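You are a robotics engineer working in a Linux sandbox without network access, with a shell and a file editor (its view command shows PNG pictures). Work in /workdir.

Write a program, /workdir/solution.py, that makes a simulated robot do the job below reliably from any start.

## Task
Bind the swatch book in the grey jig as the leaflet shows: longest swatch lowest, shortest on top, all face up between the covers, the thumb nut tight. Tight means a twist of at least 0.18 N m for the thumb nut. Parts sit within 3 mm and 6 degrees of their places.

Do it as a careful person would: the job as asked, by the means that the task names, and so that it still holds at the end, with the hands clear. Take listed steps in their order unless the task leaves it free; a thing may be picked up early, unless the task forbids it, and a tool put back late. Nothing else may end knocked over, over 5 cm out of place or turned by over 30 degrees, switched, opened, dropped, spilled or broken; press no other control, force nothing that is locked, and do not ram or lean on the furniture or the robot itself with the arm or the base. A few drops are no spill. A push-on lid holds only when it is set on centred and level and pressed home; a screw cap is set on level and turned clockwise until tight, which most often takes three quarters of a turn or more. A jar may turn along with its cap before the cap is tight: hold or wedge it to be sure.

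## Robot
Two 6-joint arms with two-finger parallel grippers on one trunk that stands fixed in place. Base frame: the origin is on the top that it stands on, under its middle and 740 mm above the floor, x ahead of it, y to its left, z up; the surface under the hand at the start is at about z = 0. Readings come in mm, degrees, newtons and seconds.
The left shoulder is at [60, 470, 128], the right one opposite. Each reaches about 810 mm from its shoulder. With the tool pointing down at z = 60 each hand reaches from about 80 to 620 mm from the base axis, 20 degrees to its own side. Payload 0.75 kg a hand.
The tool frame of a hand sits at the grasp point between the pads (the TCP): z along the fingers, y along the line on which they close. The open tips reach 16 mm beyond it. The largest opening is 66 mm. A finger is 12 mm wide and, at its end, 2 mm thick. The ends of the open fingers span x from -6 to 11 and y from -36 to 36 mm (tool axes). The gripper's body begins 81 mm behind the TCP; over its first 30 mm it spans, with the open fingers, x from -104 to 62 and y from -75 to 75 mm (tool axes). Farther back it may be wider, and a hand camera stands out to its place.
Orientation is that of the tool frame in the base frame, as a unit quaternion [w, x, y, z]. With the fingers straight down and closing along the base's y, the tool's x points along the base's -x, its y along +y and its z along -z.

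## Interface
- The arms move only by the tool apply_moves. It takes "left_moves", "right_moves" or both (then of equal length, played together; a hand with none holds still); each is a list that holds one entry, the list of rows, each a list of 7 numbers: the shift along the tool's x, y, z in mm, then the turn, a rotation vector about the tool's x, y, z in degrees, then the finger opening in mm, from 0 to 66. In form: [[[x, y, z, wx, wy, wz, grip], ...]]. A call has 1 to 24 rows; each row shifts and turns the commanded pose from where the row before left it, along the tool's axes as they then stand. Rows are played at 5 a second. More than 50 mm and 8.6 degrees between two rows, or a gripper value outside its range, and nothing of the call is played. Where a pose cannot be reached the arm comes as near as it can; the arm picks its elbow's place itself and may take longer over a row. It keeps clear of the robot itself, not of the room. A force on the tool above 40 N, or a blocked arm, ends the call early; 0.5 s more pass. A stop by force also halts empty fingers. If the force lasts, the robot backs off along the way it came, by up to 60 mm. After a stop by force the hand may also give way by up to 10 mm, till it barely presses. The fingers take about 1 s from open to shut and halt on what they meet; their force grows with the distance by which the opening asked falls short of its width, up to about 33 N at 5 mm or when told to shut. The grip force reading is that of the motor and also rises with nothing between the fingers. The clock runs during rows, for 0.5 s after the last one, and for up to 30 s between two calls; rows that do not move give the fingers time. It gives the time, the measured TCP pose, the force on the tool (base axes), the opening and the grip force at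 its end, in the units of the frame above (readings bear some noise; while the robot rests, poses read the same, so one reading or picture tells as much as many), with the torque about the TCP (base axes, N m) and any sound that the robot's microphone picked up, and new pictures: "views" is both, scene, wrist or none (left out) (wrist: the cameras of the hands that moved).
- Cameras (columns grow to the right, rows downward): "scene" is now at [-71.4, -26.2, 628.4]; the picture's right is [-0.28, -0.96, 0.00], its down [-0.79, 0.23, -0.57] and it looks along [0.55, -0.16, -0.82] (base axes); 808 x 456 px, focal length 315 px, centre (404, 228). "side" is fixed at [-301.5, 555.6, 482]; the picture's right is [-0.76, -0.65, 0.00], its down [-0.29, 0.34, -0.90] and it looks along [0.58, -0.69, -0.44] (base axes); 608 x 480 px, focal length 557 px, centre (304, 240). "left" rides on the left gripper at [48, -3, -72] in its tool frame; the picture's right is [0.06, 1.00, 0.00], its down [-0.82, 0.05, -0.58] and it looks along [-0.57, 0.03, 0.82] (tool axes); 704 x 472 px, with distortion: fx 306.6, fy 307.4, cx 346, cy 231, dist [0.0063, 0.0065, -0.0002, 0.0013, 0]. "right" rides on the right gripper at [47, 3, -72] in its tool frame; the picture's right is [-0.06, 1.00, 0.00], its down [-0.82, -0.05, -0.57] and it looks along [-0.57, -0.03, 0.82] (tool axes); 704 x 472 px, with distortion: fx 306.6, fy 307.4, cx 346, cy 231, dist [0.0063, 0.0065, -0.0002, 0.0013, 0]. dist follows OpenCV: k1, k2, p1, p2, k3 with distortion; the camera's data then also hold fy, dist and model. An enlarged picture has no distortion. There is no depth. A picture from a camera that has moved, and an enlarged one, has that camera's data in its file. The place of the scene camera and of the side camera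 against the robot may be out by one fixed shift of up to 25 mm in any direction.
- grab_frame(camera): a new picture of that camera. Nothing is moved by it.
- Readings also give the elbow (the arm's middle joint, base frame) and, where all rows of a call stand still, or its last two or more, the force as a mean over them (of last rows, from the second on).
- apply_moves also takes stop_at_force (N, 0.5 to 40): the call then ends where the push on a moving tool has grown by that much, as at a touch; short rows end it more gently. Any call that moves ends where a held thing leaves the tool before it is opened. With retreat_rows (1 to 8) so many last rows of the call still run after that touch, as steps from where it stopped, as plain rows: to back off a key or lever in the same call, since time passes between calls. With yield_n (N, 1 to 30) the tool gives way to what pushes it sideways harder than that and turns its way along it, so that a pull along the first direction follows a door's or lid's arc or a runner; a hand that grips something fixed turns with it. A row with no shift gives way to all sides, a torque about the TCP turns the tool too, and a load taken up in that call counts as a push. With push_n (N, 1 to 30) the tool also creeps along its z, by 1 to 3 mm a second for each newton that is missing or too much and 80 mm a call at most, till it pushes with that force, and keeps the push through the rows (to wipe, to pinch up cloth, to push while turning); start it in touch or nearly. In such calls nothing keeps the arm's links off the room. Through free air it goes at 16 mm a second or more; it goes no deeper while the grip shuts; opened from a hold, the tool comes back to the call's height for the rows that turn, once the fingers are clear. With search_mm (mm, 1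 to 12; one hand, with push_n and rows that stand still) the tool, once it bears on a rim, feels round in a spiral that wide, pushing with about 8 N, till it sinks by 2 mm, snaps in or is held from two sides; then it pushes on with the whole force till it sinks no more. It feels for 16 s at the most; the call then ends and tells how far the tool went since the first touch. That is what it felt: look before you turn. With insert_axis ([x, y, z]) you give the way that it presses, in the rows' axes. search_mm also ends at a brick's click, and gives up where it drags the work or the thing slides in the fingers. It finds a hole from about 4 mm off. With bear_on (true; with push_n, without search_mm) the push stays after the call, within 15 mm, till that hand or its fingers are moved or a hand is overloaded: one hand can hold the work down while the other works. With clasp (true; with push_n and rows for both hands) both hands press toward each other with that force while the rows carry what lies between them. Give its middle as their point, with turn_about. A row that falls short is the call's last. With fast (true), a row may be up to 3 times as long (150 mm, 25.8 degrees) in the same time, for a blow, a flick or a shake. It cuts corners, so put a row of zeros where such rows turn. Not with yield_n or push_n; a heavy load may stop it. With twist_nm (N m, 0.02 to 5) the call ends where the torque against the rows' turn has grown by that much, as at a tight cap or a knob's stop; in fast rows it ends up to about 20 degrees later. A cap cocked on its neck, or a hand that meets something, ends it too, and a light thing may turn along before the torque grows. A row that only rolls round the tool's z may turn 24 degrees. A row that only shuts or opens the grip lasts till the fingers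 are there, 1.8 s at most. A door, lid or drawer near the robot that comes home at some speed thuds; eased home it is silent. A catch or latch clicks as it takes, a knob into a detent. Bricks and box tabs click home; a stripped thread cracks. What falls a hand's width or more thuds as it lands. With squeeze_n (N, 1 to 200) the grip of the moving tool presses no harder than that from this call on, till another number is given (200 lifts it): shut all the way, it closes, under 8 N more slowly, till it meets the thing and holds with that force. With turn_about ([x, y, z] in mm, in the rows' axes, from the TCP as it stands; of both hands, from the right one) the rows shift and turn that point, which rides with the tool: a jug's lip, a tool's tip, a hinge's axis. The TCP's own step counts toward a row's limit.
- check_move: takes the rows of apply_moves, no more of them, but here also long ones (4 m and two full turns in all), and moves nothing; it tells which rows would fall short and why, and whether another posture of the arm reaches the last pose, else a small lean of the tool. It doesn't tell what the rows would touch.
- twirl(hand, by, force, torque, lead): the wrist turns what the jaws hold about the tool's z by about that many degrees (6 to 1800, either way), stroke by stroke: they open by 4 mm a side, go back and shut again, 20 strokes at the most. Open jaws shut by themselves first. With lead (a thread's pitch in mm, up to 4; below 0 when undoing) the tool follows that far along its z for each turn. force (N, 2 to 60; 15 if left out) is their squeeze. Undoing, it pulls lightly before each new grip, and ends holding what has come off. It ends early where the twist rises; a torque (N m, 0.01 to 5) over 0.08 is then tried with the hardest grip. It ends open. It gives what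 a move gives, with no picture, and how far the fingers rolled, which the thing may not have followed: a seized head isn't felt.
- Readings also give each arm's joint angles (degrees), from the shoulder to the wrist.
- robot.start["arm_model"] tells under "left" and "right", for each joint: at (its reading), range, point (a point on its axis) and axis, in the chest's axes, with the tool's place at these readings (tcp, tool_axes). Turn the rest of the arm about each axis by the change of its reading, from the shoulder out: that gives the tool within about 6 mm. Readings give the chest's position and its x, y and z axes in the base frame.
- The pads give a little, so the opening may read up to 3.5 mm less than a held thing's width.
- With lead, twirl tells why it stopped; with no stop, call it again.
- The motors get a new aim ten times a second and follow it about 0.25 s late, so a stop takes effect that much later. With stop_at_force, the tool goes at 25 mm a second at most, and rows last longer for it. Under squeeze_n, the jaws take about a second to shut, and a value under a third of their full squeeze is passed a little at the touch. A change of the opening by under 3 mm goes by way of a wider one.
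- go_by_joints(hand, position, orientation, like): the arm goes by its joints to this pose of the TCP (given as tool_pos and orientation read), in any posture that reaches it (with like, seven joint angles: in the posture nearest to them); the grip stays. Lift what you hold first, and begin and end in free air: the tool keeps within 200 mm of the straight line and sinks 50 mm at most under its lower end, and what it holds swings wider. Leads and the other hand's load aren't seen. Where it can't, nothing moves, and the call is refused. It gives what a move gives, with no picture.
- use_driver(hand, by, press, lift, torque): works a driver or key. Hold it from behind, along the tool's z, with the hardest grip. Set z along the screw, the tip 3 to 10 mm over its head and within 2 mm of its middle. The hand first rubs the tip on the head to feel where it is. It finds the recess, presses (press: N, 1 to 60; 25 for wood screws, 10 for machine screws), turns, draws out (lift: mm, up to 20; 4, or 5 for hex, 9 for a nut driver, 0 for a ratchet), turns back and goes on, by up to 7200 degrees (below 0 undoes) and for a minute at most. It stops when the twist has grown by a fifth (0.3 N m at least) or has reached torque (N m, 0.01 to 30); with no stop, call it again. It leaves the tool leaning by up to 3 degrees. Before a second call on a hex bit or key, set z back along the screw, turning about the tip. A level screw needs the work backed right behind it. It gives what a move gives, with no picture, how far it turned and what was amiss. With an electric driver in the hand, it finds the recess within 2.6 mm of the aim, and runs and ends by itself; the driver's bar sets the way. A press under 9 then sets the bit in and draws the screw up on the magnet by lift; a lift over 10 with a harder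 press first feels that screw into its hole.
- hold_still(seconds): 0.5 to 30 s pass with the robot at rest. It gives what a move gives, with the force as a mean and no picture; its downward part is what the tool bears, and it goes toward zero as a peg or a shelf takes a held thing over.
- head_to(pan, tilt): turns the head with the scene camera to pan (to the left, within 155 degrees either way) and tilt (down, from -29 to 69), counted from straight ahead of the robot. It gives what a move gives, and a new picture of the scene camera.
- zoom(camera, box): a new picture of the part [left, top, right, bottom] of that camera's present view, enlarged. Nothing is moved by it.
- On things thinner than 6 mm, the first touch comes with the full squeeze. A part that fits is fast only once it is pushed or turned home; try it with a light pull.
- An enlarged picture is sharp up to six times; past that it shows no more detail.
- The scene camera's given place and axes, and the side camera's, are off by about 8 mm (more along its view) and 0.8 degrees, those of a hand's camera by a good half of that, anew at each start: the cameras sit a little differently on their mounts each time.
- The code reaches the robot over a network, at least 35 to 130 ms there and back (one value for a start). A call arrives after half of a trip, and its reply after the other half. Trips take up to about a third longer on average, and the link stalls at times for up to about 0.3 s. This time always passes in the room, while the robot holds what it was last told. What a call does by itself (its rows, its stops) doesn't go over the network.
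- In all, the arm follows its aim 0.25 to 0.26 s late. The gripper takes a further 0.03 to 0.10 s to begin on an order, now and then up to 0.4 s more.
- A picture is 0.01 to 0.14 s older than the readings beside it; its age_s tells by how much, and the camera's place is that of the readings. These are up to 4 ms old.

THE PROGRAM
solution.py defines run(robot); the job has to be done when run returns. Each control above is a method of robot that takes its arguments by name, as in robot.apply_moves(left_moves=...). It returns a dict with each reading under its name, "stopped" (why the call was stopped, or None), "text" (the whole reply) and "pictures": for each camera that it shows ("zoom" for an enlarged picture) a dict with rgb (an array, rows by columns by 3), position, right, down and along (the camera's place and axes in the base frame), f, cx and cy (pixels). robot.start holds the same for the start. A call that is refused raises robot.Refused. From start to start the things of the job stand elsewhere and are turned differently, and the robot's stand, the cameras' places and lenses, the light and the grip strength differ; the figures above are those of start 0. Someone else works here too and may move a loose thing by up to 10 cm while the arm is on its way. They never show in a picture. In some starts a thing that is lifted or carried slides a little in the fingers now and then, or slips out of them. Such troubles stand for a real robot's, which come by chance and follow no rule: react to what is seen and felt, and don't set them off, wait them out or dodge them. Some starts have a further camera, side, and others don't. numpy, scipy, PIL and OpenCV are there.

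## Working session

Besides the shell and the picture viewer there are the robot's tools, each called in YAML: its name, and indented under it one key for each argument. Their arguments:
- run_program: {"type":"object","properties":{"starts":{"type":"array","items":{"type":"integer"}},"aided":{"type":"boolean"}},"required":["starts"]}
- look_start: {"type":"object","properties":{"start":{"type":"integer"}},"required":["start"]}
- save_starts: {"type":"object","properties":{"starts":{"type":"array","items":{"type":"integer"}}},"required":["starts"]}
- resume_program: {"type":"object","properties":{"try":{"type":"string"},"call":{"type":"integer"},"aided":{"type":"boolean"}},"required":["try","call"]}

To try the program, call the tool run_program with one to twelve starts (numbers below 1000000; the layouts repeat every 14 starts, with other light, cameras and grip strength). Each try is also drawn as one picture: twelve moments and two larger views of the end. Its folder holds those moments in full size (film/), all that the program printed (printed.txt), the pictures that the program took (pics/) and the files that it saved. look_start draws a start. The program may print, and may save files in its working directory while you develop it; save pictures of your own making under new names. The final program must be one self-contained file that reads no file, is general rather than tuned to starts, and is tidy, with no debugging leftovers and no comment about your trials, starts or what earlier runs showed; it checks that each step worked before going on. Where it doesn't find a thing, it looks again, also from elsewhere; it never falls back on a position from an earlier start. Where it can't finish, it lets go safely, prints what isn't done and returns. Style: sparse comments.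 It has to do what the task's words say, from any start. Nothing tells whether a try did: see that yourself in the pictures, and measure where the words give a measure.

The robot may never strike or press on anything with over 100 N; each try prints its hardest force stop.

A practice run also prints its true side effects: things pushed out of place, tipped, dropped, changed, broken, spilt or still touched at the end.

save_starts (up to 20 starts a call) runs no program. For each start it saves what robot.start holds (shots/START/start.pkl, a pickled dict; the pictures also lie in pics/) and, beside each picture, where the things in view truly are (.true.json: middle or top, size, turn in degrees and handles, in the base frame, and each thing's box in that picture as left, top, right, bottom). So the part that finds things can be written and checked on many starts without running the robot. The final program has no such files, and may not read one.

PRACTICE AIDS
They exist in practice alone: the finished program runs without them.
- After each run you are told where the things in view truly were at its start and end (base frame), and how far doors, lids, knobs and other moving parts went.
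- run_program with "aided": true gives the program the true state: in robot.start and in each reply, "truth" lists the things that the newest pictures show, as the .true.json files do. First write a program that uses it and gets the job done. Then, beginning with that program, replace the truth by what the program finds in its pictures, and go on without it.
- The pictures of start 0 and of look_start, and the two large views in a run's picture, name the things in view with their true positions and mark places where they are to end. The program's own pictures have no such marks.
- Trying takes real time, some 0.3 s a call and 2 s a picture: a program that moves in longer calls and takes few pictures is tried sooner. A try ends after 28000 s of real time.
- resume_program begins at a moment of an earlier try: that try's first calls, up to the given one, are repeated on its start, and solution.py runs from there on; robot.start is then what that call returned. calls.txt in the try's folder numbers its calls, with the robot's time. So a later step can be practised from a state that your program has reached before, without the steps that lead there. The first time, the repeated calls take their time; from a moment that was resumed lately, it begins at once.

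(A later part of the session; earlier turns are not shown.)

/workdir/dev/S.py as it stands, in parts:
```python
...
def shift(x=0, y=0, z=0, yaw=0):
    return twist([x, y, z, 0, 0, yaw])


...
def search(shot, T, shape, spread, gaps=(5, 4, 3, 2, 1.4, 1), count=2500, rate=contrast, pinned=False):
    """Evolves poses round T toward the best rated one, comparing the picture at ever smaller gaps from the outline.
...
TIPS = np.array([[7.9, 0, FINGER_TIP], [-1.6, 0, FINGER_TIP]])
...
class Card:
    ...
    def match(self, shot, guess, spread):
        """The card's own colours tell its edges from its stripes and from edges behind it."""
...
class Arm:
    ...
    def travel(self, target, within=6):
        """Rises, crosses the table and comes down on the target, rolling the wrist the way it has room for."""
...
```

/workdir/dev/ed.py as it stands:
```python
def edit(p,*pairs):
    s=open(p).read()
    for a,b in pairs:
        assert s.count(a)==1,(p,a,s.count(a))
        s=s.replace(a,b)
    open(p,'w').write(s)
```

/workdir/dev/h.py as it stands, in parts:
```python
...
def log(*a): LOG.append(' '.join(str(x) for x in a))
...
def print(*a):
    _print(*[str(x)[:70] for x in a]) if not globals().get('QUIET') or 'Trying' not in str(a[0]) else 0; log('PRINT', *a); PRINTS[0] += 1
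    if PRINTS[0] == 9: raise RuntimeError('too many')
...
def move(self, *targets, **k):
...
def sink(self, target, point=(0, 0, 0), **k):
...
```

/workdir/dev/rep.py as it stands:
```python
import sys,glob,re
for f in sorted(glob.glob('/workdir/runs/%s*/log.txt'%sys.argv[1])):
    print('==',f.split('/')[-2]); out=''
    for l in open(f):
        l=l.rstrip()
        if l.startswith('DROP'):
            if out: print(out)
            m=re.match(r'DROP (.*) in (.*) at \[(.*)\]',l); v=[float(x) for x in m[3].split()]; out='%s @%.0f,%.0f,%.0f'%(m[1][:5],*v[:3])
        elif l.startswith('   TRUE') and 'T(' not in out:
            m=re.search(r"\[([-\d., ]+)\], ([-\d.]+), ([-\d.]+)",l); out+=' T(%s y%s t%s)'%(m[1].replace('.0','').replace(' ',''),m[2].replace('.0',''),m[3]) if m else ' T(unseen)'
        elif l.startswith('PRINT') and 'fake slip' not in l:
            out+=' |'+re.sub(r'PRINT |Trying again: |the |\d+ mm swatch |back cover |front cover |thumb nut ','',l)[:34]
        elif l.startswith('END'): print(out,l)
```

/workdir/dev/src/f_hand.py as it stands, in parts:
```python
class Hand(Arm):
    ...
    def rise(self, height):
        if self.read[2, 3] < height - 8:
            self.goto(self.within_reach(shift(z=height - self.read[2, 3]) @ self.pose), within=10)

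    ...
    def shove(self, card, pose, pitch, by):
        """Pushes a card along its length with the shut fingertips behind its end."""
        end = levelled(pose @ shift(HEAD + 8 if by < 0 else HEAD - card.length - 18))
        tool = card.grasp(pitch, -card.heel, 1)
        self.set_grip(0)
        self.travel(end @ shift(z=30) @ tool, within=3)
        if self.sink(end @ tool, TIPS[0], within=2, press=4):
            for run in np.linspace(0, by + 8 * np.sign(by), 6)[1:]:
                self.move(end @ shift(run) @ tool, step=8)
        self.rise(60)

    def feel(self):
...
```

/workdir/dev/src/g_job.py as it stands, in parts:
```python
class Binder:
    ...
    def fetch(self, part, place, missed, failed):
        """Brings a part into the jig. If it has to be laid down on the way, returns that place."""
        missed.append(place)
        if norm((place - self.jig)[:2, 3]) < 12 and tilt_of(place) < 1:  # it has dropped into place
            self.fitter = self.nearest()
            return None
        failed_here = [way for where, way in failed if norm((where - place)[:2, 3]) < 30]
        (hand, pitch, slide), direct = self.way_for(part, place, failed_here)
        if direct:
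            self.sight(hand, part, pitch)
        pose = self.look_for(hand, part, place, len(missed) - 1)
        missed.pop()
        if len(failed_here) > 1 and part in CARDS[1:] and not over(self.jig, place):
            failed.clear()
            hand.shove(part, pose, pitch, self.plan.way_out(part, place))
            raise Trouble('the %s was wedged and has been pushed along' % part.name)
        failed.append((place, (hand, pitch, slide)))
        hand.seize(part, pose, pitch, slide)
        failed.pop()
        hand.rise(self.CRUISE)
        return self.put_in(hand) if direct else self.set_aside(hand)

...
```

View /workdir/pics/m.png

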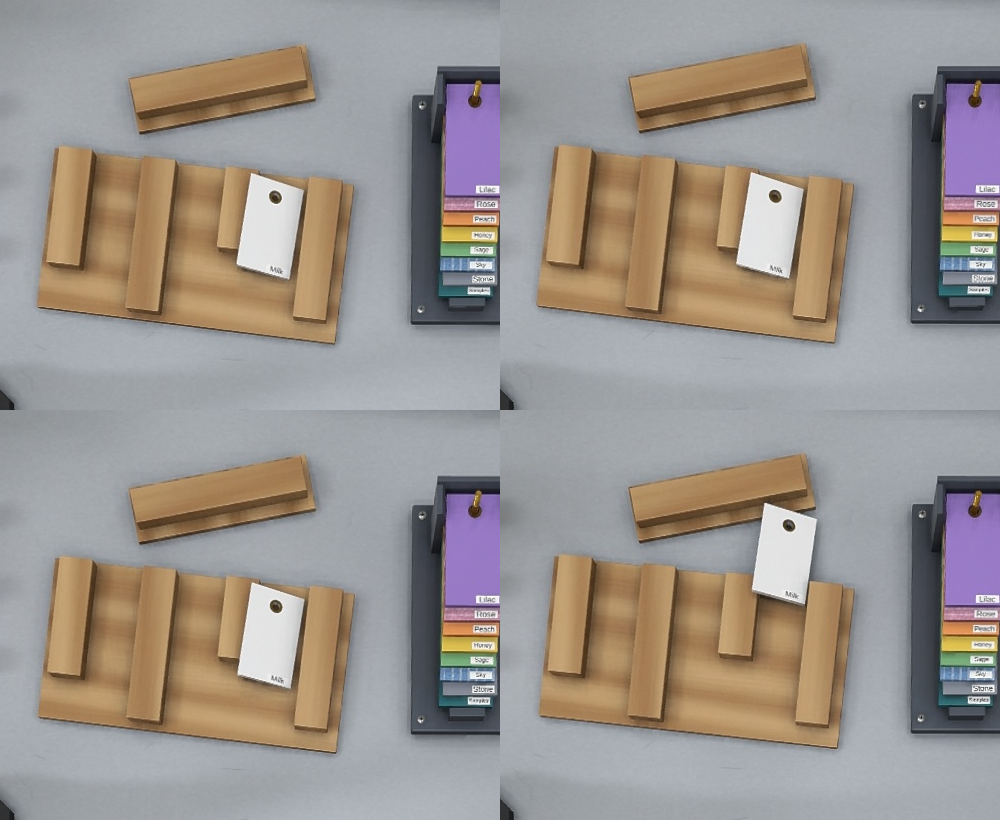

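```bash
cd /workdir/dev; python3 - <<'E'
from ed import edit
edit('src/f_hand.py',("""        self.travel(end @ shift(z=30) @ tool, within=3)
        if self.sink(end @ tool, TIPS[0], within=2, press=4):
            for run in np.linspace(0, by + 8 * np.sign(by), 6)[1:]:
                self.move(end @ shift(run) @ tool, step=8)
        self.rise(60)
""","""        self.travel(end @ shift(z=25) @ tool, within=3)
        down = self.sink(end @ tool, TIPS[0], within=2, press=8)
        for run in np.linspace(0, by + 8 * np.sign(by), 6)[1:] if down else ():
            self.move(end @ shift(run) @ tool, step=8)
        self.rise(60)
"""))
edit('src/g_job.py',("was wedged and has been pushed along","was wedged"))
E
sed -i 's/^SEED, HEIGHT, ASIDE, UPTO, WHICH = .*/SEED, HEIGHT, ASIDE, UPTO, WHICH = 2, (15, 70), (0, 40), 3, lambda part: DROP["rng"].random() < 0.6 or DROP["done"].add(part.name)/' drop2.py; tail -1 drop2.py; python3 build.py h.py drop2.py
```

```text
SEED, HEIGHT, ASIDE, UPTO, WHICH = 2, (15, 70), (0, 40), 3, lambda part: DROP["rng"].random() < 0.6 or DROP["done"].add(part.name)
```

run_program:
  starts: [0,2,5,6,8,9,11,12]
  aided: true

```text
start 0: the program ran to its end; ended at 1467 s after 969 calls; force stops 0; side effects: none; picture: runs/050_start0/film.png
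truly, at the start (base frame, mm): back cover middle [427.0, 163.0, 43.0], turned 20.0 degrees; grey swatch middle [246.0, -333.0, 18.0], turned -70.0 degrees; blue swatch middle [192.0, 181.0, 18.0], turned -65.0 degrees; green swatch middle [270.0, 30.0, 18.0], turned -65.0 degrees; yellow swatch middle [320.0, -488.0, 18.0], turned -70.0 degrees; orange swatch middle [172.0, 266.0, 18.0], turned -65.0 degrees; pink swatch middle [246.0, -243.0, 18.0], turned -70.0 degrees; purple swatch middle [308.0, -401.0, 18.0], turned -70.0 degrees; white swatch middle [261.0, 120.0, 18.0], turned -65.0 degrees; front cover middle [468.0, -219.0, 19.0], turned -153.0 degrees; thumb nut middle [431.0, -394.0, 8.0], turned -93.0 degrees; card rest middle [427.0, 163.0, 8.0], turned 20.0 degrees; card rest middle [210.0, 143.0, 8.0], turned -65.0 degrees; leaflet middle [631.0, -7.0, 133.0], turned -90.0 degrees; card rest middle [260.0, -373.0, 8.0], turned -70.0 degrees; card rest middle [468.0, -219.0, 8.0], turned -153.0 degrees
truly, at the end (base frame, mm): back cover middle [299.0, -99.0, 47.0], turned -90.0 degrees; grey swatch middle [303.0, -99.0, 27.0], turned -90.0 degrees; blue swatch middle [310.0, -99.0, 31.0], turned -90.0 degrees; green swatch middle [316.0, -99.0, 35.0], turned -90.0 degrees; yellow swatch middle [322.0, -99.0, 40.0], turned -90.0 degrees; orange swatch middle [327.0, -99.0, 44.0], turned -90.0 degrees; pink swatch middle [333.0, -99.0, 48.0], turned -90.0 degrees; purple swatch middle [339.0, -99.0, 52.0], turned -90.0 degrees; white swatch middle [345.0, -100.0, 56.0], turned -89.0 degrees; front cover middle [352.0, -100.0, 61.0], turned -89.0 degrees; thumb nut middle [376.0, -99.0, 71.0], turned -59.0 degrees; card rest middle [259.0,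 -372.0, 8.0], turned -70.0 degrees; rolled sock middle [322.0, 435.0, 22.0], turned -23.0 degrees; rolled sock middle [250.0, 435.0, 22.0], turned -90.0 degrees; rolled sock middle [394.0, 435.0, 22.0], turned 44.0 degrees; rolled face cloth middle [322.0, 510.0, 29.0], turned 178.0 degrees
The swatch book is bound.

start 2: the program ran to its end; ended at 1227 s after 848 calls; force stops 0; side effects: none; picture: runs/050_start2/film.png
truly, at the start (base frame, mm): back cover middle [488.0, 282.0, 38.0], turned 1.0 degrees; grey swatch middle [227.0, -164.0, 18.0], turned -78.0 degrees; blue swatch middle [277.0, 330.0, 18.0], turned -110.0 degrees; green swatch middle [224.0, 169.0, 18.0], turned -110.0 degrees; yellow swatch middle [279.0, -327.0, 18.0], turned -78.0 degrees; orange swatch middle [323.0, 404.0, 18.0], turned -110.0 degrees; pink swatch middle [240.0, -75.0, 18.0], turned -78.0 degrees; purple swatch middle [280.0, -240.0, 18.0], turned -78.0 degrees; white swatch middle [282.0, 238.0, 18.0], turned -110.0 degrees; front cover middle [428.0, -61.0, 19.0], turned -171.0 degrees; thumb nut middle [426.0, -209.0, 8.0], turned -13.0 degrees; card rest middle [262.0, 291.0, 8.0], turned -110.0 degrees; card rest middle [454.0, 269.0, 8.0], turned -1.0 degrees; card rest middle [428.0, -61.0, 8.0], turned -171.0 degrees; card rest middle [236.0, -206.0, 8.0], turned -78.0 degrees; leaflet middle [620.0, 162.0, 133.0], turned -91.0 degrees
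truly, at the end (base frame, mm): back cover middle [299.0, 51.0, 47.0], turned -91.0 degrees; grey swatch middle [303.0, 50.0, 27.0], turned -91.0 degrees; blue swatch middle [309.0, 50.0, 31.0], turned -91.0 degrees; green swatch middle [315.0, 50.0, 35.0], turned -91.0 degrees; yellow swatch middle [321.0, 50.0, 39.0], turned -91.0 degrees; orange swatch middle [328.0, 49.0, 43.0], turned -90.0 degrees; pink swatch middle [333.0, 49.0, 48.0], turned -90.0 degrees; purple swatch middle [339.0, 49.0, 52.0], turned -90.0 degrees; white swatch middle [345.0, 49.0, 56.0], turned -90.0 degrees; front cover middle [352.0, 50.0, 61.0], turned -88.0 degrees; thumb nut middle [54.0, -2.0, 8.0], turned 78.0 degrees; card rest middle [260.0, 287.0, 8.0], turned -110.0 degrees; card rest middle [256.0, -205.0, 8.0], turned -79.0 degrees; rolled sock middle [250.0, 585.0, 22.0], turned -90.0 degrees; card rest middle [451.0, 270.0, 8.0], turned -1.0 degrees; rolled sock middle [322.0, 585.0, 22.0], turned -23.0 degrees
^^^^^^^^^^^^^^^^^^^^^^^^^^
  File "solution.py", line 1463, in print

start 5: the program ran to its end; ended at 1648 s after 1049 calls; force stops 1, the hardest at 40 N; side effects: none; picture: runs/050_start5/film.png
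truly, at the start (base frame, mm): back cover middle [450.0, 98.0, 43.0], turned 3.0 degrees; grey swatch middle [231.0, -291.0, 18.0], turned -81.0 degrees; blue swatch middle [283.0, 261.0, 18.0], turned -102.0 degrees; green swatch middle [254.0, 93.0, 18.0], turned -102.0 degrees; yellow swatch middle [276.0, -456.0, 18.0], turned -81.0 degrees; orange swatch middle [317.0, 340.0, 18.0], turned -102.0 degrees; pink swatch middle [247.0, -203.0, 18.0], turned -81.0 degrees; purple swatch middle [280.0, -369.0, 18.0], turned -81.0 degrees; white swatch middle [301.0, 170.0, 18.0], turned -102.0 degrees; front cover middle [433.0, -193.0, 19.0], turned 144.0 degrees; thumb nut middle [424.0, -359.0, 8.0], turned -99.0 degrees; card rest middle [450.0, 98.0, 8.0], turned 3.0 degrees; card rest middle [274.0, 219.0, 8.0], turned -102.0 degrees; card rest middle [433.0, -193.0, 8.0], turned 144.0 degrees; card rest middle [238.0, -333.0, 8.0], turned -81.0 degrees; leaflet middle [609.0, -66.0, 133.0], turned -89.0 degrees
truly, at the end (base frame, mm): back cover middle [299.0, -50.0, 47.0], turned -90.0 degrees; grey swatch middle [303.0, -50.0, 27.0], turned -90.0 degrees; blue swatch middle [310.0, -49.0, 31.0], turned -90.0 degrees; green swatch middle [315.0, -50.0, 35.0], turned -90.0 degrees; yellow swatch middle [322.0, -50.0, 40.0], turned -90.0 degrees; orange swatch middle [328.0, -50.0, 44.0], turned -90.0 degrees; pink swatch middle [334.0, -50.0, 48.0], turned -90.0 degrees; purple swatch middle [340.0, -50.0, 52.0], turned -89.0 degrees; white swatch middle [345.0, -50.0, 56.0], turned -89.0 degrees; front cover middle [352.0, -50.0, 61.0], turned -88.0 degrees; thumb nut middle [376.0, -50.0, 71.0], turned -57.0 degrees; card rest middle [239.0, -336.0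, 8.0], turned -81.0 degrees; card rest middle [277.0, 223.0, 8.0], turned -101.0 degrees; rolled sock middle [322.0, 485.0, 22.0], turned -23.0 degrees; rolled sock middle [250.0, 485.0, 22.0], turned -90.0 degrees; rolled sock middle [394.0, 485.0, 22.0], turned 44.0 degrees
The swatch book is bound.

start 6: the program ran to its end; ended at 1342 s after 1019 calls; force stops 0; side effects: none; picture: runs/050_start6/film.png
truly, at the start (base frame, mm): back cover middle [384.0, 255.0, 43.0], turned -3.0 degrees; grey swatch middle [241.0, -181.0, 18.0], turned -70.0 degrees; blue swatch middle [253.0, 342.0, 18.0], turned -90.0 degrees; green swatch middle [258.0, 172.0, 18.0], turned -90.0 degrees; yellow swatch middle [317.0, -334.0, 18.0], turned -70.0 degrees; orange swatch middle [271.0, 427.0, 18.0], turned -90.0 degrees; pink swatch middle [239.0, -91.0, 18.0], turned -70.0 degrees; purple swatch middle [304.0, -248.0, 18.0], turned -70.0 degrees; white swatch middle [288.0, 257.0, 18.0], turned -90.0 degrees; front cover middle [461.0, -59.0, 19.0], turned -172.0 degrees; thumb nut middle [467.0, -248.0, 8.0], turned -80.0 degrees; card rest middle [461.0, -59.0, 8.0], turned -172.0 degrees; card rest middle [384.0, 255.0, 8.0], turned -3.0 degrees; card rest middle [253.0, 299.0, 8.0], turned -90.0 degrees; card rest middle [255.0, -220.0, 8.0], turned -70.0 degrees; leaflet middle [636.0, 107.0, 133.0], turned -96.0 degrees
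truly, at the end (base frame, mm): back cover middle [299.0, 51.0, 47.0], turned -91.0 degrees; grey swatch middle [303.0, 50.0, 27.0], turned -91.0 degrees; blue swatch middle [310.0, 50.0, 31.0], turned -91.0 degrees; green swatch middle [315.0, 50.0, 35.0], turned -91.0 degrees; yellow swatch middle [321.0, 50.0, 40.0], turned -91.0 degrees; orange swatch middle [327.0, 50.0, 44.0], turned -91.0 degrees; pink swatch middle [333.0, 50.0, 48.0], turned -91.0 degrees; purple swatch middle [339.0, 50.0, 52.0], turned -91.0 degrees; white swatch middle [345.0, 50.0, 56.0], turned -91.0 degrees; front cover middle [352.0, 50.0, 61.0], turned -91.0 degrees; thumb nut middle [376.0, 49.0, 71.0], turned 65.0 degrees; card rest middle [250.0, 293.0, 8.0], turned -92.0 degrees; card rest middle [383.0, 256.0, 8.0], turned -3.0 degrees; card rest middle [255.0, -221.0, 8.0], turned -70.0 degrees; rolled sock middle [322.0, 585.0, 22.0], turned -23.0 degrees; rolled sock middle [250.0, 585.0, 22.0], turned -90.0 degrees
The swatch book is bound.

start 8: the program ran to its end; ended at 1502 s after 1061 calls; force stops 0; side effects: none; picture: runs/050_start8/film.png
truly, at the start (base frame, mm): back cover middle [425.0, 150.0, 43.0], turned 11.0 degrees; grey swatch middle [271.0, -327.0, 18.0], turned -83.0 degrees; blue swatch middle [269.0, 221.0, 18.0], turned -97.0 degrees; green swatch middle [255.0, 51.0, 18.0], turned -97.0 degrees; yellow swatch middle [309.0, -494.0, 18.0], turned -83.0 degrees; orange swatch middle [297.0, 303.0, 18.0], turned -97.0 degrees; pink swatch middle [291.0, -239.0, 18.0], turned -83.0 degrees; purple swatch middle [317.0, -407.0, 18.0], turned -83.0 degrees; white swatch middle [295.0, 132.0, 18.0], turned -97.0 degrees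; front cover middle [429.0, -233.0, 19.0], turned -175.0 degrees; thumb nut middle [421.0, -360.0, 8.0], turned 74.0 degrees; card rest middle [425.0, 150.0, 8.0], turned 11.0 degrees; card rest middle [264.0, 178.0, 8.0], turned -97.0 degrees; card rest middle [276.0, -369.0, 8.0], turned -83.0 degrees; card rest middle [429.0, -233.0, 8.0], turned -175.0 degrees; leaflet middle [620.0, -132.0, 133.0], turned -94.0 degrees
truly, at the end (base frame, mm): back cover middle [298.0, -100.0, 47.0], turned -90.0 degrees; grey swatch middle [303.0, -100.0, 27.0], turned -90.0 degrees; blue swatch middle [309.0, -100.0, 31.0], turned -90.0 degrees; green swatch middle [315.0, -99.0, 35.0], turned -91.0 degrees; yellow swatch middle [320.0, -100.0, 40.0], turned -90.0 degrees; orange swatch middle [327.0, -100.0, 44.0], turned -90.0 degrees; pink swatch middle [332.0, -100.0, 48.0], turned -90.0 degrees; purple swatch middle [339.0, -101.0, 52.0], turned -89.0 degrees; white swatch middle [345.0, -101.0, 56.0], turned -88.0 degrees; front cover middle [351.0, -101.0, 61.0], turned -88.0 degrees; thumb nut middle [375.0, -100.0, 71.0], turned 74.0 degrees; card rest middle [275.0, -372.0, 8.0], turned -83.0 degrees; rolled sock middle [322.0, 435.0, 22.0], turned -23.0 degrees; rolled sock middle [250.0, 435.0, 22.0], turned -90.0 degrees; rolled sock middle [394.0, 435.0, 22.0], turned 44.0 degrees; rolled face cloth middle [322.0, 510.0, 29.0], turned 178.0 degrees
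The swatch book is bound.

start 9: the program ran to its end; ended at 1119 s after 764 calls; force stops 0; side effects: none; picture: runs/050_start9/film.png
truly, at the start (base frame, mm): back cover middle [466.0, 265.0, 43.0], turned 3.0 degrees; grey swatch middle [228.0, -143.0, 18.0], turned -109.0 degrees; blue swatch middle [320.0, 344.0, 18.0], turned -91.0 degrees; green swatch middle [323.0, 174.0, 18.0], turned -91.0 degrees; yellow swatch middle [189.0, -310.0, 18.0], turned -109.0 degrees; orange swatch middle [339.0, 429.0, 18.0], turned -91.0 degrees; pink swatch middle [284.0, -73.0, 18.0], turned -109.0 degrees; purple swatch middle [234.0, -235.0, 18.0], turned -109.0 degrees; white swatch middle [355.0, 259.0, 18.0], turned -91.0 degrees; front cover middle [450.0, -6.0, 19.0], turned -168.0 degrees; thumb nut middle [497.0, -225.0, 8.0], turned -66.0 degrees; card rest middle [319.0, 302.0, 8.0], turned -91.0 degrees; card rest middle [466.0, 265.0, 8.0], turned 3.0 degrees; card rest middle [450.0, -6.0, 8.0], turned -168.0 degrees; card rest middle [214.0, -183.0, 8.0], turned -109.0 degrees; leaflet middle [654.0, 35.0, 133.0], turned -93.0 degrees
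truly, at the end (base frame, mm): back cover middle [299.0, 49.0, 47.0], turned -90.0 degrees; grey swatch middle [303.0, 50.0, 27.0], turned -90.0 degrees; blue swatch middle [310.0, 50.0, 31.0], turned -90.0 degrees; green swatch middle [315.0, 50.0, 35.0], turned -90.0 degrees; yellow swatch middle [321.0, 50.0, 39.0], turned -90.0 degrees; orange swatch middle [328.0, 50.0, 43.0], turned -90.0 degrees; pink swatch middle [334.0, 50.0, 48.0], turned -90.0 degrees; purple swatch middle [339.0, 50.0, 52.0], turned -91.0 degrees; white swatch middle [345.0, 50.0, 56.0], turned -91.0 degrees; front cover middle [352.0, 50.0, 61.0], turned -91.0 degrees; thumb nut middle [131.0, 4.0, 8.0], turned 72.0 degrees; card rest middle [318.0, 305.0, 8.0], turned -91.0 degrees; card rest middle [214.0, -184.0, 8.0], turned -109.0 degrees; card rest middle [466.0, 265.0, 8.0], turned 3.0 degrees; rolled sock middle [322.0, 585.0, 22.0], turned -23.0 degrees; rolled sock middle [250.0, 585.0, 22.0], turned -90.0 degrees
^^^^^^^^^^^^^^^^^^^^^^^^^^
  File "solution.py", line 1463, in print

start 11: the program ran to its end; ended at 1687 s after 1200 calls; force stops 0; side effects: none; picture: runs/050_start11/film.png
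truly, at the start (base frame, mm): back cover middle [398.0, 329.0, 43.0], turned 9.0 degrees; grey swatch middle [202.0, -171.0, 18.0], turned -111.0 degrees; blue swatch middle [234.0, 317.0, 18.0], turned -101.0 degrees; green swatch middle [206.0, 149.0, 18.0], turned -101.0 degrees; yellow swatch middle [158.0, -336.0, 18.0], turned -111.0 degrees; orange swatch middle [268.0, 396.0, 18.0], turned -101.0 degrees; pink swatch middle [260.0, -102.0, 18.0], turned -111.0 degrees; purple swatch middle [205.0, -263.0, 18.0], turned -111.0 degrees; white swatch middle [253.0, 226.0, 18.0], turned -101.0 degrees; front cover middle [401.0, -138.0, 19.0], turned -177.0 degrees; thumb nut middle [473.0, -154.0, 8.0], turned 167.0 degrees; card rest middle [401.0, -138.0, 8.0], turned -177.0 degrees; card rest middle [226.0, 275.0, 8.0], turned -101.0 degrees; card rest middle [186.0, -211.0, 8.0], turned -111.0 degrees; card rest middle [398.0, 329.0, 8.0], turned 9.0 degrees; leaflet middle [641.0, 63.0, 133.0], turned -91.0 degrees
truly, at the end (base frame, mm): back cover middle [298.0, 50.0, 47.0], turned -90.0 degrees; grey swatch middle [303.0, 50.0, 27.0], turned -90.0 degrees; blue swatch middle [309.0, 50.0, 31.0], turned -90.0 degrees; green swatch middle [316.0, 50.0, 35.0], turned -90.0 degrees; yellow swatch middle [320.0, 50.0, 39.0], turned -90.0 degrees; orange swatch middle [328.0, 50.0, 43.0], turned -90.0 degrees; pink swatch middle [333.0, 51.0, 48.0], turned -91.0 degrees; purple swatch middle [339.0, 51.0, 52.0], turned -91.0 degrees; white swatch middle [345.0, 50.0, 56.0], turned -89.0 degrees; front cover middle [352.0, 50.0, 61.0], turned -89.0 degrees; thumb nut middle [429.0, -159.0, 17.0], turned 114.0 degrees; card rest middle [249.0, 279.0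, 8.0], turned -107.0 degrees; card rest middle [401.0, -138.0, 8.0], turned -177.0 degrees; card rest middle [187.0, -211.0, 8.0], turned -111.0 degrees; card rest middle [406.0, 328.0, 8.0], turned 3.0 degrees; leaflet middle [641.0, 63.0, 133.0], turned -91.0 degrees
^^^^^^^^^^^^^^^^^^^^^^^^^^
  File "solution.py", line 1463, in print

start 12: the program ran to its end; ended at 1494 s after 1214 calls; force stops 0; side effects: none; picture: runs/050_start12/film.png
truly, at the start (base frame, mm): back cover middle [451.0, 117.0, 43.0], turned 18.0 degrees; grey swatch middle [237.0, -342.0, 18.0], turned -74.0 degrees; blue swatch middle [268.0, 192.0, 18.0], turned -90.0 degrees; green swatch middle [275.0, 22.0, 18.0], turned -90.0 degrees; yellow swatch middle [302.0, -500.0, 18.0], turned -74.0 degrees; orange swatch middle [286.0, 277.0, 18.0], turned -90.0 degrees; pink swatch middle [242.0, -252.0, 18.0], turned -74.0 degrees; purple swatch middle [296.0, -413.0, 18.0], turned -74.0 degrees; white swatch middle [304.0, 107.0, 18.0], turned -90.0 degrees; front cover middle [441.0, -192.0, 19.0], turned -173.0 degrees; thumb nut middle [410.0, -373.0, 8.0], turned -21.0 degrees; card rest middle [268.0, 149.0, 8.0], turned -90.0 degrees; card rest middle [451.0, 117.0, 8.0], turned 18.0 degrees; card rest middle [249.0, -382.0, 8.0], turned -74.0 degrees; card rest middle [441.0, -192.0, 8.0], turned -173.0 degrees; leaflet middle [641.0, -163.0, 133.0], turned -91.0 degrees
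truly, at the end (base frame, mm): back cover middle [299.0, -100.0, 47.0], turned -90.0 degrees; grey swatch middle [304.0, -100.0, 27.0], turned -90.0 degrees; blue swatch middle [309.0, -99.0, 31.0], turned -90.0 degrees; green swatch middle [315.0, -99.0, 35.0], turned -90.0 degrees; yellow swatch middle [322.0, -99.0, 40.0], turned -90.0 degrees; orange swatch middle [328.0, -100.0, 44.0], turned -90.0 degrees; pink swatch middle [333.0, -99.0, 48.0], turned -90.0 degrees; purple swatch middle [339.0, -99.0, 52.0], turned -90.0 degrees; white swatch middle [346.0, -99.0, 56.0], turned -90.0 degrees; front cover middle [352.0, -99.0, 61.0], turned -90.0 degrees; thumb nut middle [376.0, -100.0, 71.0], turned -23.0 degrees; card rest middle [249.0, -380.0, 8.0], turned -74.0 degrees; rolled sock middle [322.0, 435.0, 22.0], turned -23.0 degrees; rolled sock middle [250.0, 435.0, 22.0], turned -90.0 degrees; rolled sock middle [394.0, 435.0, 22.0], turned 44.0 degrees; rolled face cloth middle [322.0, 510.0, 29.0], turned 178.0 degrees
The swatch book is bound.
```

```bash
cd /workdir/dev; python3 rep.py 050 | cut -c1-330
```

```text
== 050_start0
 |right hand met something: stopped 
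164 m @-130,289,52 T(188,167,18 y-70 t0)
152 m @-45,134,52 T(279,9,18 y-64 t12)
140 m @19,-403,45 T(333,-518,12 y-70 t22) |is not where it was
128 m @-168,387,36 T(169,271,18 y-69 t0)
116 m @-93,-126,57 T(238,-235,18 y-76 t0)
104 m @-25,-325,53 T(306,-434,14 y-70 t15)
92 mm @-87,237,48 T(267,124,18 y-61 t0)
thumb @60,-303,55 T(426,-403,8 y-95 t0) |The swatch book is bound. END real 1429 calls 969
== 050_start11
176 m @-124,-282,48 T(185,-198,20 y-116 t4)
152 m @-104,119,82 T(213,180,20 y-103 t5) |left hand met something: stopped i |fingers missed 152 mm swatch |left hand met something: stopped i
128 m @-60,304,46 T(272,369,14 y-106 t13) |there is no room for fingers besid |there is no room for fingers besid |was wedged |left hand met something: stopped i |left hand met something: stopped i
116 m @-68,-169,44 T(265,-106,18 y-109 t0)
104 m @-144,-358,65 T(198,-291,15 y-115 t16)
front @-15,-206,70 T(362,-135,11 y-177 t19) |there is no room for fingers besid
thumb @61,-201,52 T(429,-159,17 y114 t83) |is not where it was |is not where it was |is not where it was |is not where it was |is not where it was |is not where it was |is not where it was |is not where it was |^^^^^^^^^^^^^^^^^^^^^^^^^^ END real 1604 calls 1200
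== 050_start12
 |is not where it was
164 m @-43,321,82 T(267,223,20 y-94 t5) |is not where it was
140 m @1,-413,72 T(319,-530,12 y-76 t20)
116 m @-89,-129,61 T(245,-238,18 y-77 t0)
104 m @-32,-305,44 T(304,-413,18 y-77 t0)
thumb @-3,-283,32 T(369,-384,8 y-23 t0) |The swatch book is bound. END real 1471 calls 1214
== 050_start2
back  @76,312,77 T(446,289,43 y-2 t0)
176 m @-66,-228,69 T(236,-184,17 y-84 t17) |right hand met something: stopped 
128 m @-27,316,50 T(312,394,18 y-114 t0)
104 m @-59,-245,94 T(277,-199,13 y-82 t13) |there is no room for fingers besid |there is no room for fingers besid |was wedged |left hand met something: stopped i |is not to be seen |is not to be seen |is not to be seen |is not to be seen |is not to be seen |is not to be seen |is not to be seen |is not to be seen |^^^^^^^^^^^^^^
== 050_start5
back  @98,214,80 T(492,87,35 y2 t21)
176 m @-80,-262,76 T(226,-321,15 y-82 t16) |fingers missed 176 mm swatch |is not where it was |is not where it was |this is not 176 mm swatch |is not where it was |is not where it was
164 m @-16,302,67 T(293,267,18 y-103 t0)
152 m @-58,162,36 T(258,128,15 y-105 t14)
128 m @-9,376,62 T(317,341,18 y-106 t0)
92 mm @-55,183,66 T(288,139,13 y-102 t13) |there is no room for fingers besid |there is no room for fingers besid |was wedged |The swatch book is bound. END real 1653 calls 1049
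== 050_start6
116 m @-99,-135,86 T(234,-100,18 y-68 t0)
92 mm @-69,170,45 T(275,222,14 y-95 t13) |there is no room for fingers besid |fingers missed 92 mm swatch |was wedged
front @56,-142,86 T(428,-72,13 y-170 t21)
thumb @61,-302,51 T(438,-256,8 y-84 t0) |is not where it was |The swatch book is bound. END real 1422 calls 1019
== 050_start8
back  @9,334,84 T(386,153,36 y11 t26) |left hand cannot reach there
176 m @-29,-224,50 T(276,-338,18 y-80 t0)
164 m @-54,296,43 T(257,200,16 y-97 t20)
152 m @-74,110,36 T(241,17,14 y-97 t25)
140 m @-11,-383,74 T(311,-495,18 y-82 t0)
128 m @-40,358,83 T(288,259,18 y-93 t0)
104 m @-16,-331,68 T(323,-438,15 y-85 t16)
92 mm @-46,206,50 T(300,107,18 y-93 t21) |fingers missed 92 mm swatch
front @40,-165,77 T(414,-243,19 y-176 t0) |is not where it was |The swatch book is bound. END real 1533 calls 1061
== 050_start9
back  @59,299,41 T(422,267,36 y2 t21)
176 m @-91,-244,44 T(212,-171,20 y-106 t5)
164 m @-2,317,77 T(310,367,15 y-89 t16)
92 mm @-7,224,84 T(340,276,18 y-98 t0)
thumb @134,-268,55 T(475,-238,8 y-60 t180) |is not where it was |is not to be seen |is not to be seen |is not to be seen |is not to be seen |is not to be seen |is not to be seen |is not to be seen |^^^^^^^^^^^^^^^^^^^^^^^^^^ END real 1116 calls 764
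```

```bash
cd /workdir/dev; for s in 2 9 11; do echo "=== $s"; n=$(grep -n "^add \['thumb nut'\]" ../runs/050_start$s/log.txt | head -1 | cut -d: -f1); tail -n +$n ../runs/050_start$s/log.txt | grep -v "^survey\|^recover\|^whereab\|^way_for\|MAP\|^TROUBLE" | cut -c1-210 | head -42; done
```

```text
=== 2
add ['thumb nut'] call 740 t 1074
   PLACE [  56.9 -260.8   15.     0.     0.     0.6]
   way right (0, 0) False
  #244 fetch/look_for thumb nut [ 431.3 -206.4   14.1   -0.    -0.   -77.2] d [ 0.   0.  -0.2  0.   0.  -0.2] sup [0.49, 0.97]
seize ['right', 'thumb nut'] call 745 t 1089
  #245 seize/corrected thumb nut [ 431.4 -206.9   14.9    0.     0.   -77.3] d [ 0.  -0.  -0.1  0.   0.   0.3] sup [0.79, 0.95]
    sink seize/come_down True -1.4,0.2,6.9 -1.6,0.2,2.1 0.7,-0.4,1.0 0.4,-0.6,0.3 rot [-0.1 -0.3  0. ] F [-0.6, -0.4, 1.4] elbow 91
  #246 seize/corrected thumb nut [ 431.1 -207.    14.9   -0.    -0.   -77.3] d [ 0.   0.  -0.1  0.   0.  -0.2] sup [0.85, 0.88]
    sink seize/come_down True 1.1,0.1,10.1 1.2,-0.4,7.3 -0.0,0.2,3.6 0.3,-0.8,0.1 0.2,-0.8,-0.3 -1.9,1.2,-1.4 -0.2,-1.5,-1.8 rot [-0.3  0.   0.2] F [-1.3, -1.4, 2.0] elbow 92
set_aside ['right'] call 760 t 1109
  #247 set_aside/see_held thumb nut [ 430.5 -207.2   98.2   -0.4    0.2  -77.1] d [-0.   0.  -0.  -0.   0.  -0.1] sup [0.95, 0.89]
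    sink fetch/set_aside True 1.0,1.2,20.9 -0.4,0.6,12.2 0.8,0.8,6.6 0.5,-0.8,1.9 0.6,-0.0,1.2 -0.5,-0.2,0.5 rot [-0.4  0.4 -0. ] F [-0.1, -2.7, 3.3] elbow 86
   SPOT [130.   0.  15.   0.   0.  90.]
   way left (0, 0) True
sight ['left', 'thumb nut'] call 776 t 1140
  #248 sight/see_jig jig_shape [378.4  58.2   2.9  -0.7   0.2  -0.7] d [-1.  -1.7 -0.2 -0.7  0.2 -0.1] sup [1.0, 1.0]
  #249 sight/see_jig jig_shape [378.2  58.2   2.9  -0.8   0.4  -0.8] d [-1.2 -1.7 -0.2 -0.8  0.4 -0.2] sup [1.0, 1.0]
  #250 sight/see_post tip_shape [378.9  59.4  77.8  -0.   -0.   -0.6] d [ 0.3 -0.2 -0.  -0.  -0.   0. ] sup [0.98]
   POST [ 0.1 -0. ] jig [378.7  59.4   2.8   0.    0.   -0.6]
  #251 fetch/look_for thumb nut [122.7  10.6  18.7  -0.   -0.  -66.6] d [-0.1 -0.   0.2  0.   0.  -0.4] sup [0.79, 1.0]
seize ['left', 'thumb nut'] call 780 t 1149
  #252 seize/corrected thumb nut [121.7   8.8  18.8   0.   -0.  -66.3] d [0.  0.  0.  0.  0.  0.1] sup [0.79, 0.99]
    sink seize/come_down True 1.6,0.8,7.4 1.5,0.9,4.3 -0.7,-0.5,0.4 rot [-0.3  0.7  0.1] F [0.9, -1.0, 1.6] elbow 85
  #253 seize/corrected thumb nut [121.5   7.9  19.2   0.   -0.  -66.3] d [-0.  -0.   0.   0.   0.  -0.2] sup [0.93, 0.91]
    sink seize/come_down True -0.8,-0.6,10.1 0.4,1.7,5.1 0.0,0.8,1.8 0.3,0.5,-0.1 rot [-0.4  0.3  0.1] F [-0.6, -1.7, 1.8] elbow 86
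  STOPPED apply_moves stopped in row 6 (left hand): the held thing left the tool; the commanded pose is now the measured one
    mv rise/goto miss [-0.1  0.1 -3. ] F [0.0, -1.3, 1.9] w 0.0 part [-256.9  -54.6   93.    -0.1    0.1  -59.8]
PRINT Trying again: the left hand met something: stopped in row 6 (left hand): the held thing left the tool; the commanded pose is now the measured one
   TRUE [('purple swatch', [339.0, 49.0, 52.0], -90.0, 0)]
PRINT Trying again: the thumb nut is not to be seen
   TRUE [('purple swatch', [339.0, 49.0, 52.0], -90.0, 0)]
PRINT Trying again: the thumb nut is not to be seen
   TRUE [('purple swatch', [339.0, 49.0, 52.0], -90.0, 0)]
PRINT Trying again: the thumb nut is not to be seen
   TRUE [('purple swatch', [339.0, 49.0, 52.0], -90.0, 0)]
PRINT Trying again: the thumb nut is not to be seen
   TRUE [('purple swatch', [339.0, 49.0, 52.0], -90.0, 0)]
PRINT Trying again: the thumb nut is not to be seen
   TRUE [('purple swatch', [339.0, 49.0, 52.0], -90.0, 0)]
PRINT Trying again: the thumb nut is not to be seen
   TRUE [('purple swatch', [339.0, 49.0, 52.0], -90.0, 0)]
PRINT Trying again: the thumb nut is not to be seen
=== 9
add ['thumb nut'] call 636 t 945
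   PLACE [ 122.3 -274.3   15.     0.     0.     0.5]
   way right (0, 0) False
  #224 fetch/look_for thumb nut [ 496.8 -224.2   14.7   -0.    -0.   -76.5] d [-0.  -0.   0.1  0.   0.   0.2] sup [0.89, 0.94]
seize ['right', 'thumb nut'] call 640 t 957
  #225 seize/corrected thumb nut [ 496.6 -225.3   15.6    0.     0.   -76.6] d [-0.1 -0.   0.2  0.   0.   0.1] sup [0.96, 0.98]
    sink seize/come_down True -1.2,1.7,7.0 -0.3,0.7,3.2 -0.1,-0.0,1.2 -0.5,-0.4,-0.3 rot [-0.2  0.2 -0. ] F [-1.0, 0.3, 2.3] elbow 75
  #226 seize/corrected thumb nut [ 496.6 -225.9   15.6    0.    -0.   -76.6] d [ 0.  0. -0.  0.  0.  0.] sup [0.95, 0.95]
    sink seize/come_down True -0.7,0.2,9.6 0.5,0.7,5.6 0.6,0.2,2.8 0.1,-0.2,0.7 rot [-0.2  0.1 -0. ] F [0.7, 1.0, 1.9] elbow 76
DROP thumb nut in lift at [ 133.6 -267.8   55.    -0.5   -0.   -64.5] call 652
PRINT Trying again: fake slip
   TRUE [('thumb nut', [475.0, -238.0, 8.0], -60.0, 180)]
   PLACE [  97.4 -286.9   15.     0.     0.     0.5]
   way right (0, 0) False
  #227 fetch/look_for thumb nut [ 474.3 -236.8   12.9   -0.     0.   -70.1] d [ 0.2 -0.1 -0.7  0.   0.   0. ] sup [0.04, 0.99]
seize ['right', 'thumb nut'] call 666 t 995
  #228 seize/corrected thumb nut [ 474.4 -237.7   13.2    0.    -0.   -70.1] d [-0.1  0.1  0.1  0.   0.  -0.2] sup [0.11, 0.97]
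    sink seize/come_down True -2.1,2.2,7.4 -0.6,-0.4,4.0 0.6,-1.6,1.1 0.5,-1.2,-0.6 rot [-0.6 -0.3  0.1] F [-0.6, 0.9, 1.5] elbow 84
  #229 seize/corrected thumb nut [ 474.4 -238.2   13.3    0.    -0.   -70.2] d [-0.  -0.   0.   0.   0.  -0.1] sup [0.14, 0.99]
    sink seize/come_down True -0.1,-0.7,9.1 0.5,1.7,5.9 0.6,0.8,4.0 -0.7,-0.3,-0.1 rot [-0.5 -0.3 -0.1] F [0.3, 0.2, 2.6] elbow 85
set_aside ['right'] call 678 t 1012
  #230 set_aside/see_held thumb nut [ 472.7 -239.8   99.8   -0.7    0.3  -69.4] d [ 0.2 -0.  -0.4  0.   0.   0.2] sup [0.13, 0.99]
    sink fetch/set_aside True 0.2,0.0,19.7 0.3,-0.2,11.9 0.1,-0.9,3.7 -0.1,-0.6,1.4 0.0,-0.2,0.3 rot [-0.2 -0.1  0.6] F [-0.3, -1.4, 0.3] elbow 83
   SPOT [130.   0.  15.   0.   0.   0.]
   way left (0, 0) True
sight ['left', 'thumb nut'] call 700 t 1040
  #231 sight/see_jig jig_shape [375.8  48.9   0.4   0.3  -0.   -0.4] d [-0.1  2.2 -0.7  0.3 -0.   0.1] sup [1.0, 1.0]
  #232 sight/see_jig jig_shape [375.8  48.9   0.4   0.4  -0.1  -0.3] d [-0.1  2.2 -0.7  0.4 -0.   0.1] sup [1.0, 1.0]
  #233 sight/see_post tip_shape [375.9  47.4  75.4   0.    0.   -0.5] d [ 0.1 -0.7  0.   0.   0.   0. ] sup [0.95]
   POST [ 0.2 -0.8] jig [375.7  48.3   0.4   0.    0.   -0.5]
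  #234 fetch/look_for thumb nut [137.9  -9.8  -5.7  -0.   -0.  -65.6] d [ 0.  -0.2 -0.3  0.   0.  -1.7] sup [0.45, 0.31]
  #235 fetch/look_for thumb nut [142.6 -18.8 -25.7   0.    0.  -65.4] d [-0.1 -0.   0.   0.  -0.  -0.2] sup [0.2, 0.46]
seize ['left', 'thumb nut'] call 706 t 1051
  #236 seize/corrected thumb nut [148.3  -8.4 -32.4   0.   -0.  -62.1] d [-0.2  0.   0.4  0.  -0.   0.9] sup [0.2, 0.17]
  #237 seize/corrected thumb nut [150.3  -9.7 -38.   -0.   -0.  -61.2] d [ 0.1 -0.1  0.1 -0.   0.  -0.9] sup [0.12, 0.2]
PRINT Trying again: the thumb nut is not where it was
   TRUE [('thumb nut', [131.0, 4.0, 8.0], 72.0, 180)]
PRINT Trying again: the thumb nut is not to be seen
   TRUE [('thumb nut', [131.0, 4.0, 8.0], 72.0, 180)]
PRINT Trying again: the thumb nut is not to be seen
   TRUE [('thumb nut', [131.0, 4.0, 8.0], 72.0, 180)]
PRINT Trying again: the thumb nut is not to be seen
=== 11
add ['thumb nut'] call 1084 t 1501
   PLACE [ 101.4 -203.9   15.     0.     0.    -0. ]
   way right (0, 0) False
  #293 fetch/look_for thumb nut [ 473.7 -160.8   15.    -0.     0.   -61.8] d [-0.3  0.   0.7  0.   0.  -0.1] sup [0.81, 0.86]
seize ['right', 'thumb nut'] call 1088 t 1514
  #294 seize/corrected thumb nut [ 473.7 -161.8   15.5   -0.     0.   -62.2] d [-0.1 -0.   0.1 -0.   0.   0.3] sup [0.66, 0.92]
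    sink seize/come_down True -2.1,1.3,6.6 -0.9,-0.0,3.4 -0.6,0.2,-0.1 rot [-0.4 -0.4  0. ] F [-0.2, 0.4, 2.7] elbow 66
  #295 seize/corrected thumb nut [ 474.3 -162.4   15.5    0.    -0.   -62.4] d [-0.1  0.   0.2 -0.   0.  -0.4] sup [0.71, 0.9]
    sink seize/come_down True -1.8,0.9,10.0 -0.5,0.5,4.6 0.9,-0.5,0.9 0.5,-0.8,0.2 -0.3,0.7,-0.4 rot [-0.4 -0.7 -0.1] F [1.5, 0.3, 1.2] elbow 67
DROP thumb nut in lift at [  60.9 -200.6   52.3   -0.5    0.4  -71.7] call 1100
PRINT Trying again: fake slip
   TRUE [('thumb nut', [429.0, -159.0, 17.0], 114.0, 83)]
   PLACE [  63.4 -212.    15.     0.     0.    -0. ]
   way right (0, 0) False
  #296 fetch/look_for thumb nut [ 409.  -172.3    7.6    0.    -0.   -66.6] d [-0.   0.  -0.5  0.   0.   0.8] sup [0.16, 0.25]
  #297 fetch/look_for thumb nut [ 432.4 -189.8  -43.1    0.    -0.   -68.9] d [-0.1 -0.  -0.1 -0.   0.  -0.7] sup [0.26, 0.36]
PRINT Trying again: the thumb nut is not where it was
   TRUE [('thumb nut', [429.0, -159.0, 17.0], 114.0, 83)]
   PLACE [-94.4  18.   15.    0.    0.   -0. ]
   way left (0, 0) False
  #298 fetch/look_for thumb nut [254.  102.1  11.2  -0.   -0.  -33.5] d [-0.1  0.1  0.1  0.  -0.  -0.1] sup [0.07, 0.12]
  #299 fetch/look_for thumb nut [320.2  78.1  70.6   0.    0.  -36.9] d [-0.   0.2  0.   0.   0.  -1.9] sup [0.31, 0.38]
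PRINT Trying again: the thumb nut is not where it was
   TRUE [('thumb nut', [429.0, -159.0, 17.0], 114.0, 83)]
   PLACE [  63.6 -212.    15.     0.     0.    -0. ]
   way right (0, 0) False
  #300 fetch/look_for thumb nut [ 408.5 -171.8   11.8   -0.    -0.   -71.5] d [-0.  -0.1 -0.1 -0.   0.   0.8] sup [0.19, 0.17]
  #301 fetch/look_for thumb nut [ 408.5 -172.5   10.8    0.    -0.   -71.5] d [-0.   0.  -0.1 -0.  -0.   1.9] sup [0.19, 0.19]
PRINT Trying again: the thumb nut is not where it was
   TRUE [('thumb nut', [429.0, -159.0, 17.0], 114.0, 83)]
   PLACE [-96.8  18.9  15.    0.    0.   -0. ]
   way left (0, 0) False
  #302 fetch/look_for thumb nut [302.1 129.5  10.1   0.   -0.  -35.8] d [-0.   0.1 -0.2  0.   0.  -0.4] sup [0.15, 0.13]
  #303 fetch/look_for thumb nut [316.6  79.4  72.7   0.    0.  -37.6] d [ 0.1 -0.1 -0.   0.   0.  -0.4] sup [0.31, 0.41]
PRINT Trying again: the thumb nut is not where it was
   TRUE [('thumb nut', [429.0, -159.0, 17.0], 114.0, 83)]
   PLACE [  64.9 -213.1   15.     0.     0.    -0. ]
   way right (0, 0) False
  #304 fetch/look_for thumb nut [ 407.9 -169.3   10.     0.    -0.   -66.5] d [-0.1 -0.  -0.2  0.   0.  -0.4] sup [0.2, 0.25]
  #305 fetch/look_for thumb nut [ 406.4 -175.2   -5.3    0.    -0.   -71.6] d [-0.   0.  -0.   0.   0.   0.1] sup [0.23, 0.22]
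PRINT Trying again: the thumb nut is not where it was
   TRUE [('thumb nut', [429.0, -159.0, 17.0], 114.0, 83)]
```

```bash
cd /workdir/dev; cat > slips.py <<'E'
import glob,re,collections
n=collections.Counter(); out=[]
for f in sorted(glob.glob('/workdir/runs/0[2-9]*/log.txt')):
    L=open(f).read().split('\n'); part=None
    for i,l in enumerate(L):
        m=re.match(r"seize \['(\w+)', '(.*)'\] call \d+ t (\d+)",l)
        if m: part=m[2]; n[part if 'swatch' not in part else 'swatch']+=1; k=i
        if 'STOPPED' in l and 'held thing left' in l:
            z=re.search(r'mv (\S+) .*part \[(.*?)\]',L[i+1]); 
            out.append('%s %s %s %s'%(f.split('/')[-2],part,z[1] if z else L[i+1][:40],' '.join(z[2].split()[:3]) if z else ''))
print(n); print('\n'.join(out))
E
python3 slips.py; for r in 039 041 042 043 044 050; do python3 rep.py $r | grep "^thumb" | cut -c1-60; done
```

```text
Counter({'swatch': 826, 'back cover': 198, 'thumb nut': 94, 'front cover': 87})
023_start4 thumb nut line_up/goto -66.5 3.1 79.7
025_start4 None    0.45 call 77 tool [  -6.1    7.7   83 
028_start10 back cover rise/goto 83.1 273.8 95.9
029_start10 back cover rise/goto -12.9 -2. 106.9
032_start10 back cover rise/goto 81.3 275.1 98.4
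032_start11 back cover rise/goto 5.8 349.7 95.4
032_start2 176 mm swatch     sink settle/lower False 1.9,-0.3,38. 
038_start135 128 mm swatch travel/goto 2.9 33.8 89.2
038_start146 back cover     sink add/put_in False 0.3,-0.3,24.9  
039_start0 92 mm swatch add/settle -0.9 -0.9 71.2
041_start7 back cover rise/goto 26.4 356.1 90.8
041_start7 back cover rise/goto 23.1 360.4 96.
043_start3 back cover travel/goto 65.5 108.1 93.
044_start2 164 mm swatch fetch/seize2 -48.3 220.3 45.4
050_start0 back cover rise/goto -238.6 -21.4 91.
050_start11 152 mm swatch rise/goto -103.9 118.8 92.
050_start11 152 mm swatch rise/goto -91.4 127.9 90.5
050_start11 128 mm swatch rise/goto -175.5 336.2 84.5
050_start11 128 mm swatch   SOUND ['heard: thud'] 
050_start2 176 mm swatch   SOUND ['heard: thud'] 
050_start2 thumb nut rise/goto -256.9 -54.6 93.
thumb @-10,-191,101 T(406,-184,8 y-56 t0) |The swatch book i
thumb @32,-258,67 T(402,-204,8 y-14 t0) |Not done: could not
thumb @132,-284,66 T(507,-329,8 y-101 t0) |The swatch book i
thumb @60,-303,55 T(426,-403,8 y-95 t0) |The swatch book is 
thumb @61,-201,52 T(429,-159,17 y114 t83) |is not where it w
thumb @-3,-283,32 T(369,-384,8 y-23 t0) |The swatch book is 
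thumb @61,-302,51 T(438,-256,8 y-84 t0) |is not where it was
thumb @134,-268,55 T(475,-238,8 y-60 t180) |is not where it 
```

```bash
cd /workdir/dev; python3 - <<'E'
from PIL import Image
import glob
m=Image.new('RGB',(1200,400))
for i,(s,x,y) in enumerate([(2,54,-2),(9,131,4),(11,429,-159)]):
    f=sorted(glob.glob('/workdir/runs/050_start%d/plan*.jpg'%s))[-2]
    u,v=660-y,660-x
    m.paste(Image.open(f).crop((u-80,v-100,u+80,v+60)).resize((400,400)),(400*i,0))
m.save('/workdir/pics/m.png')
E
```

```text
(no output)
```

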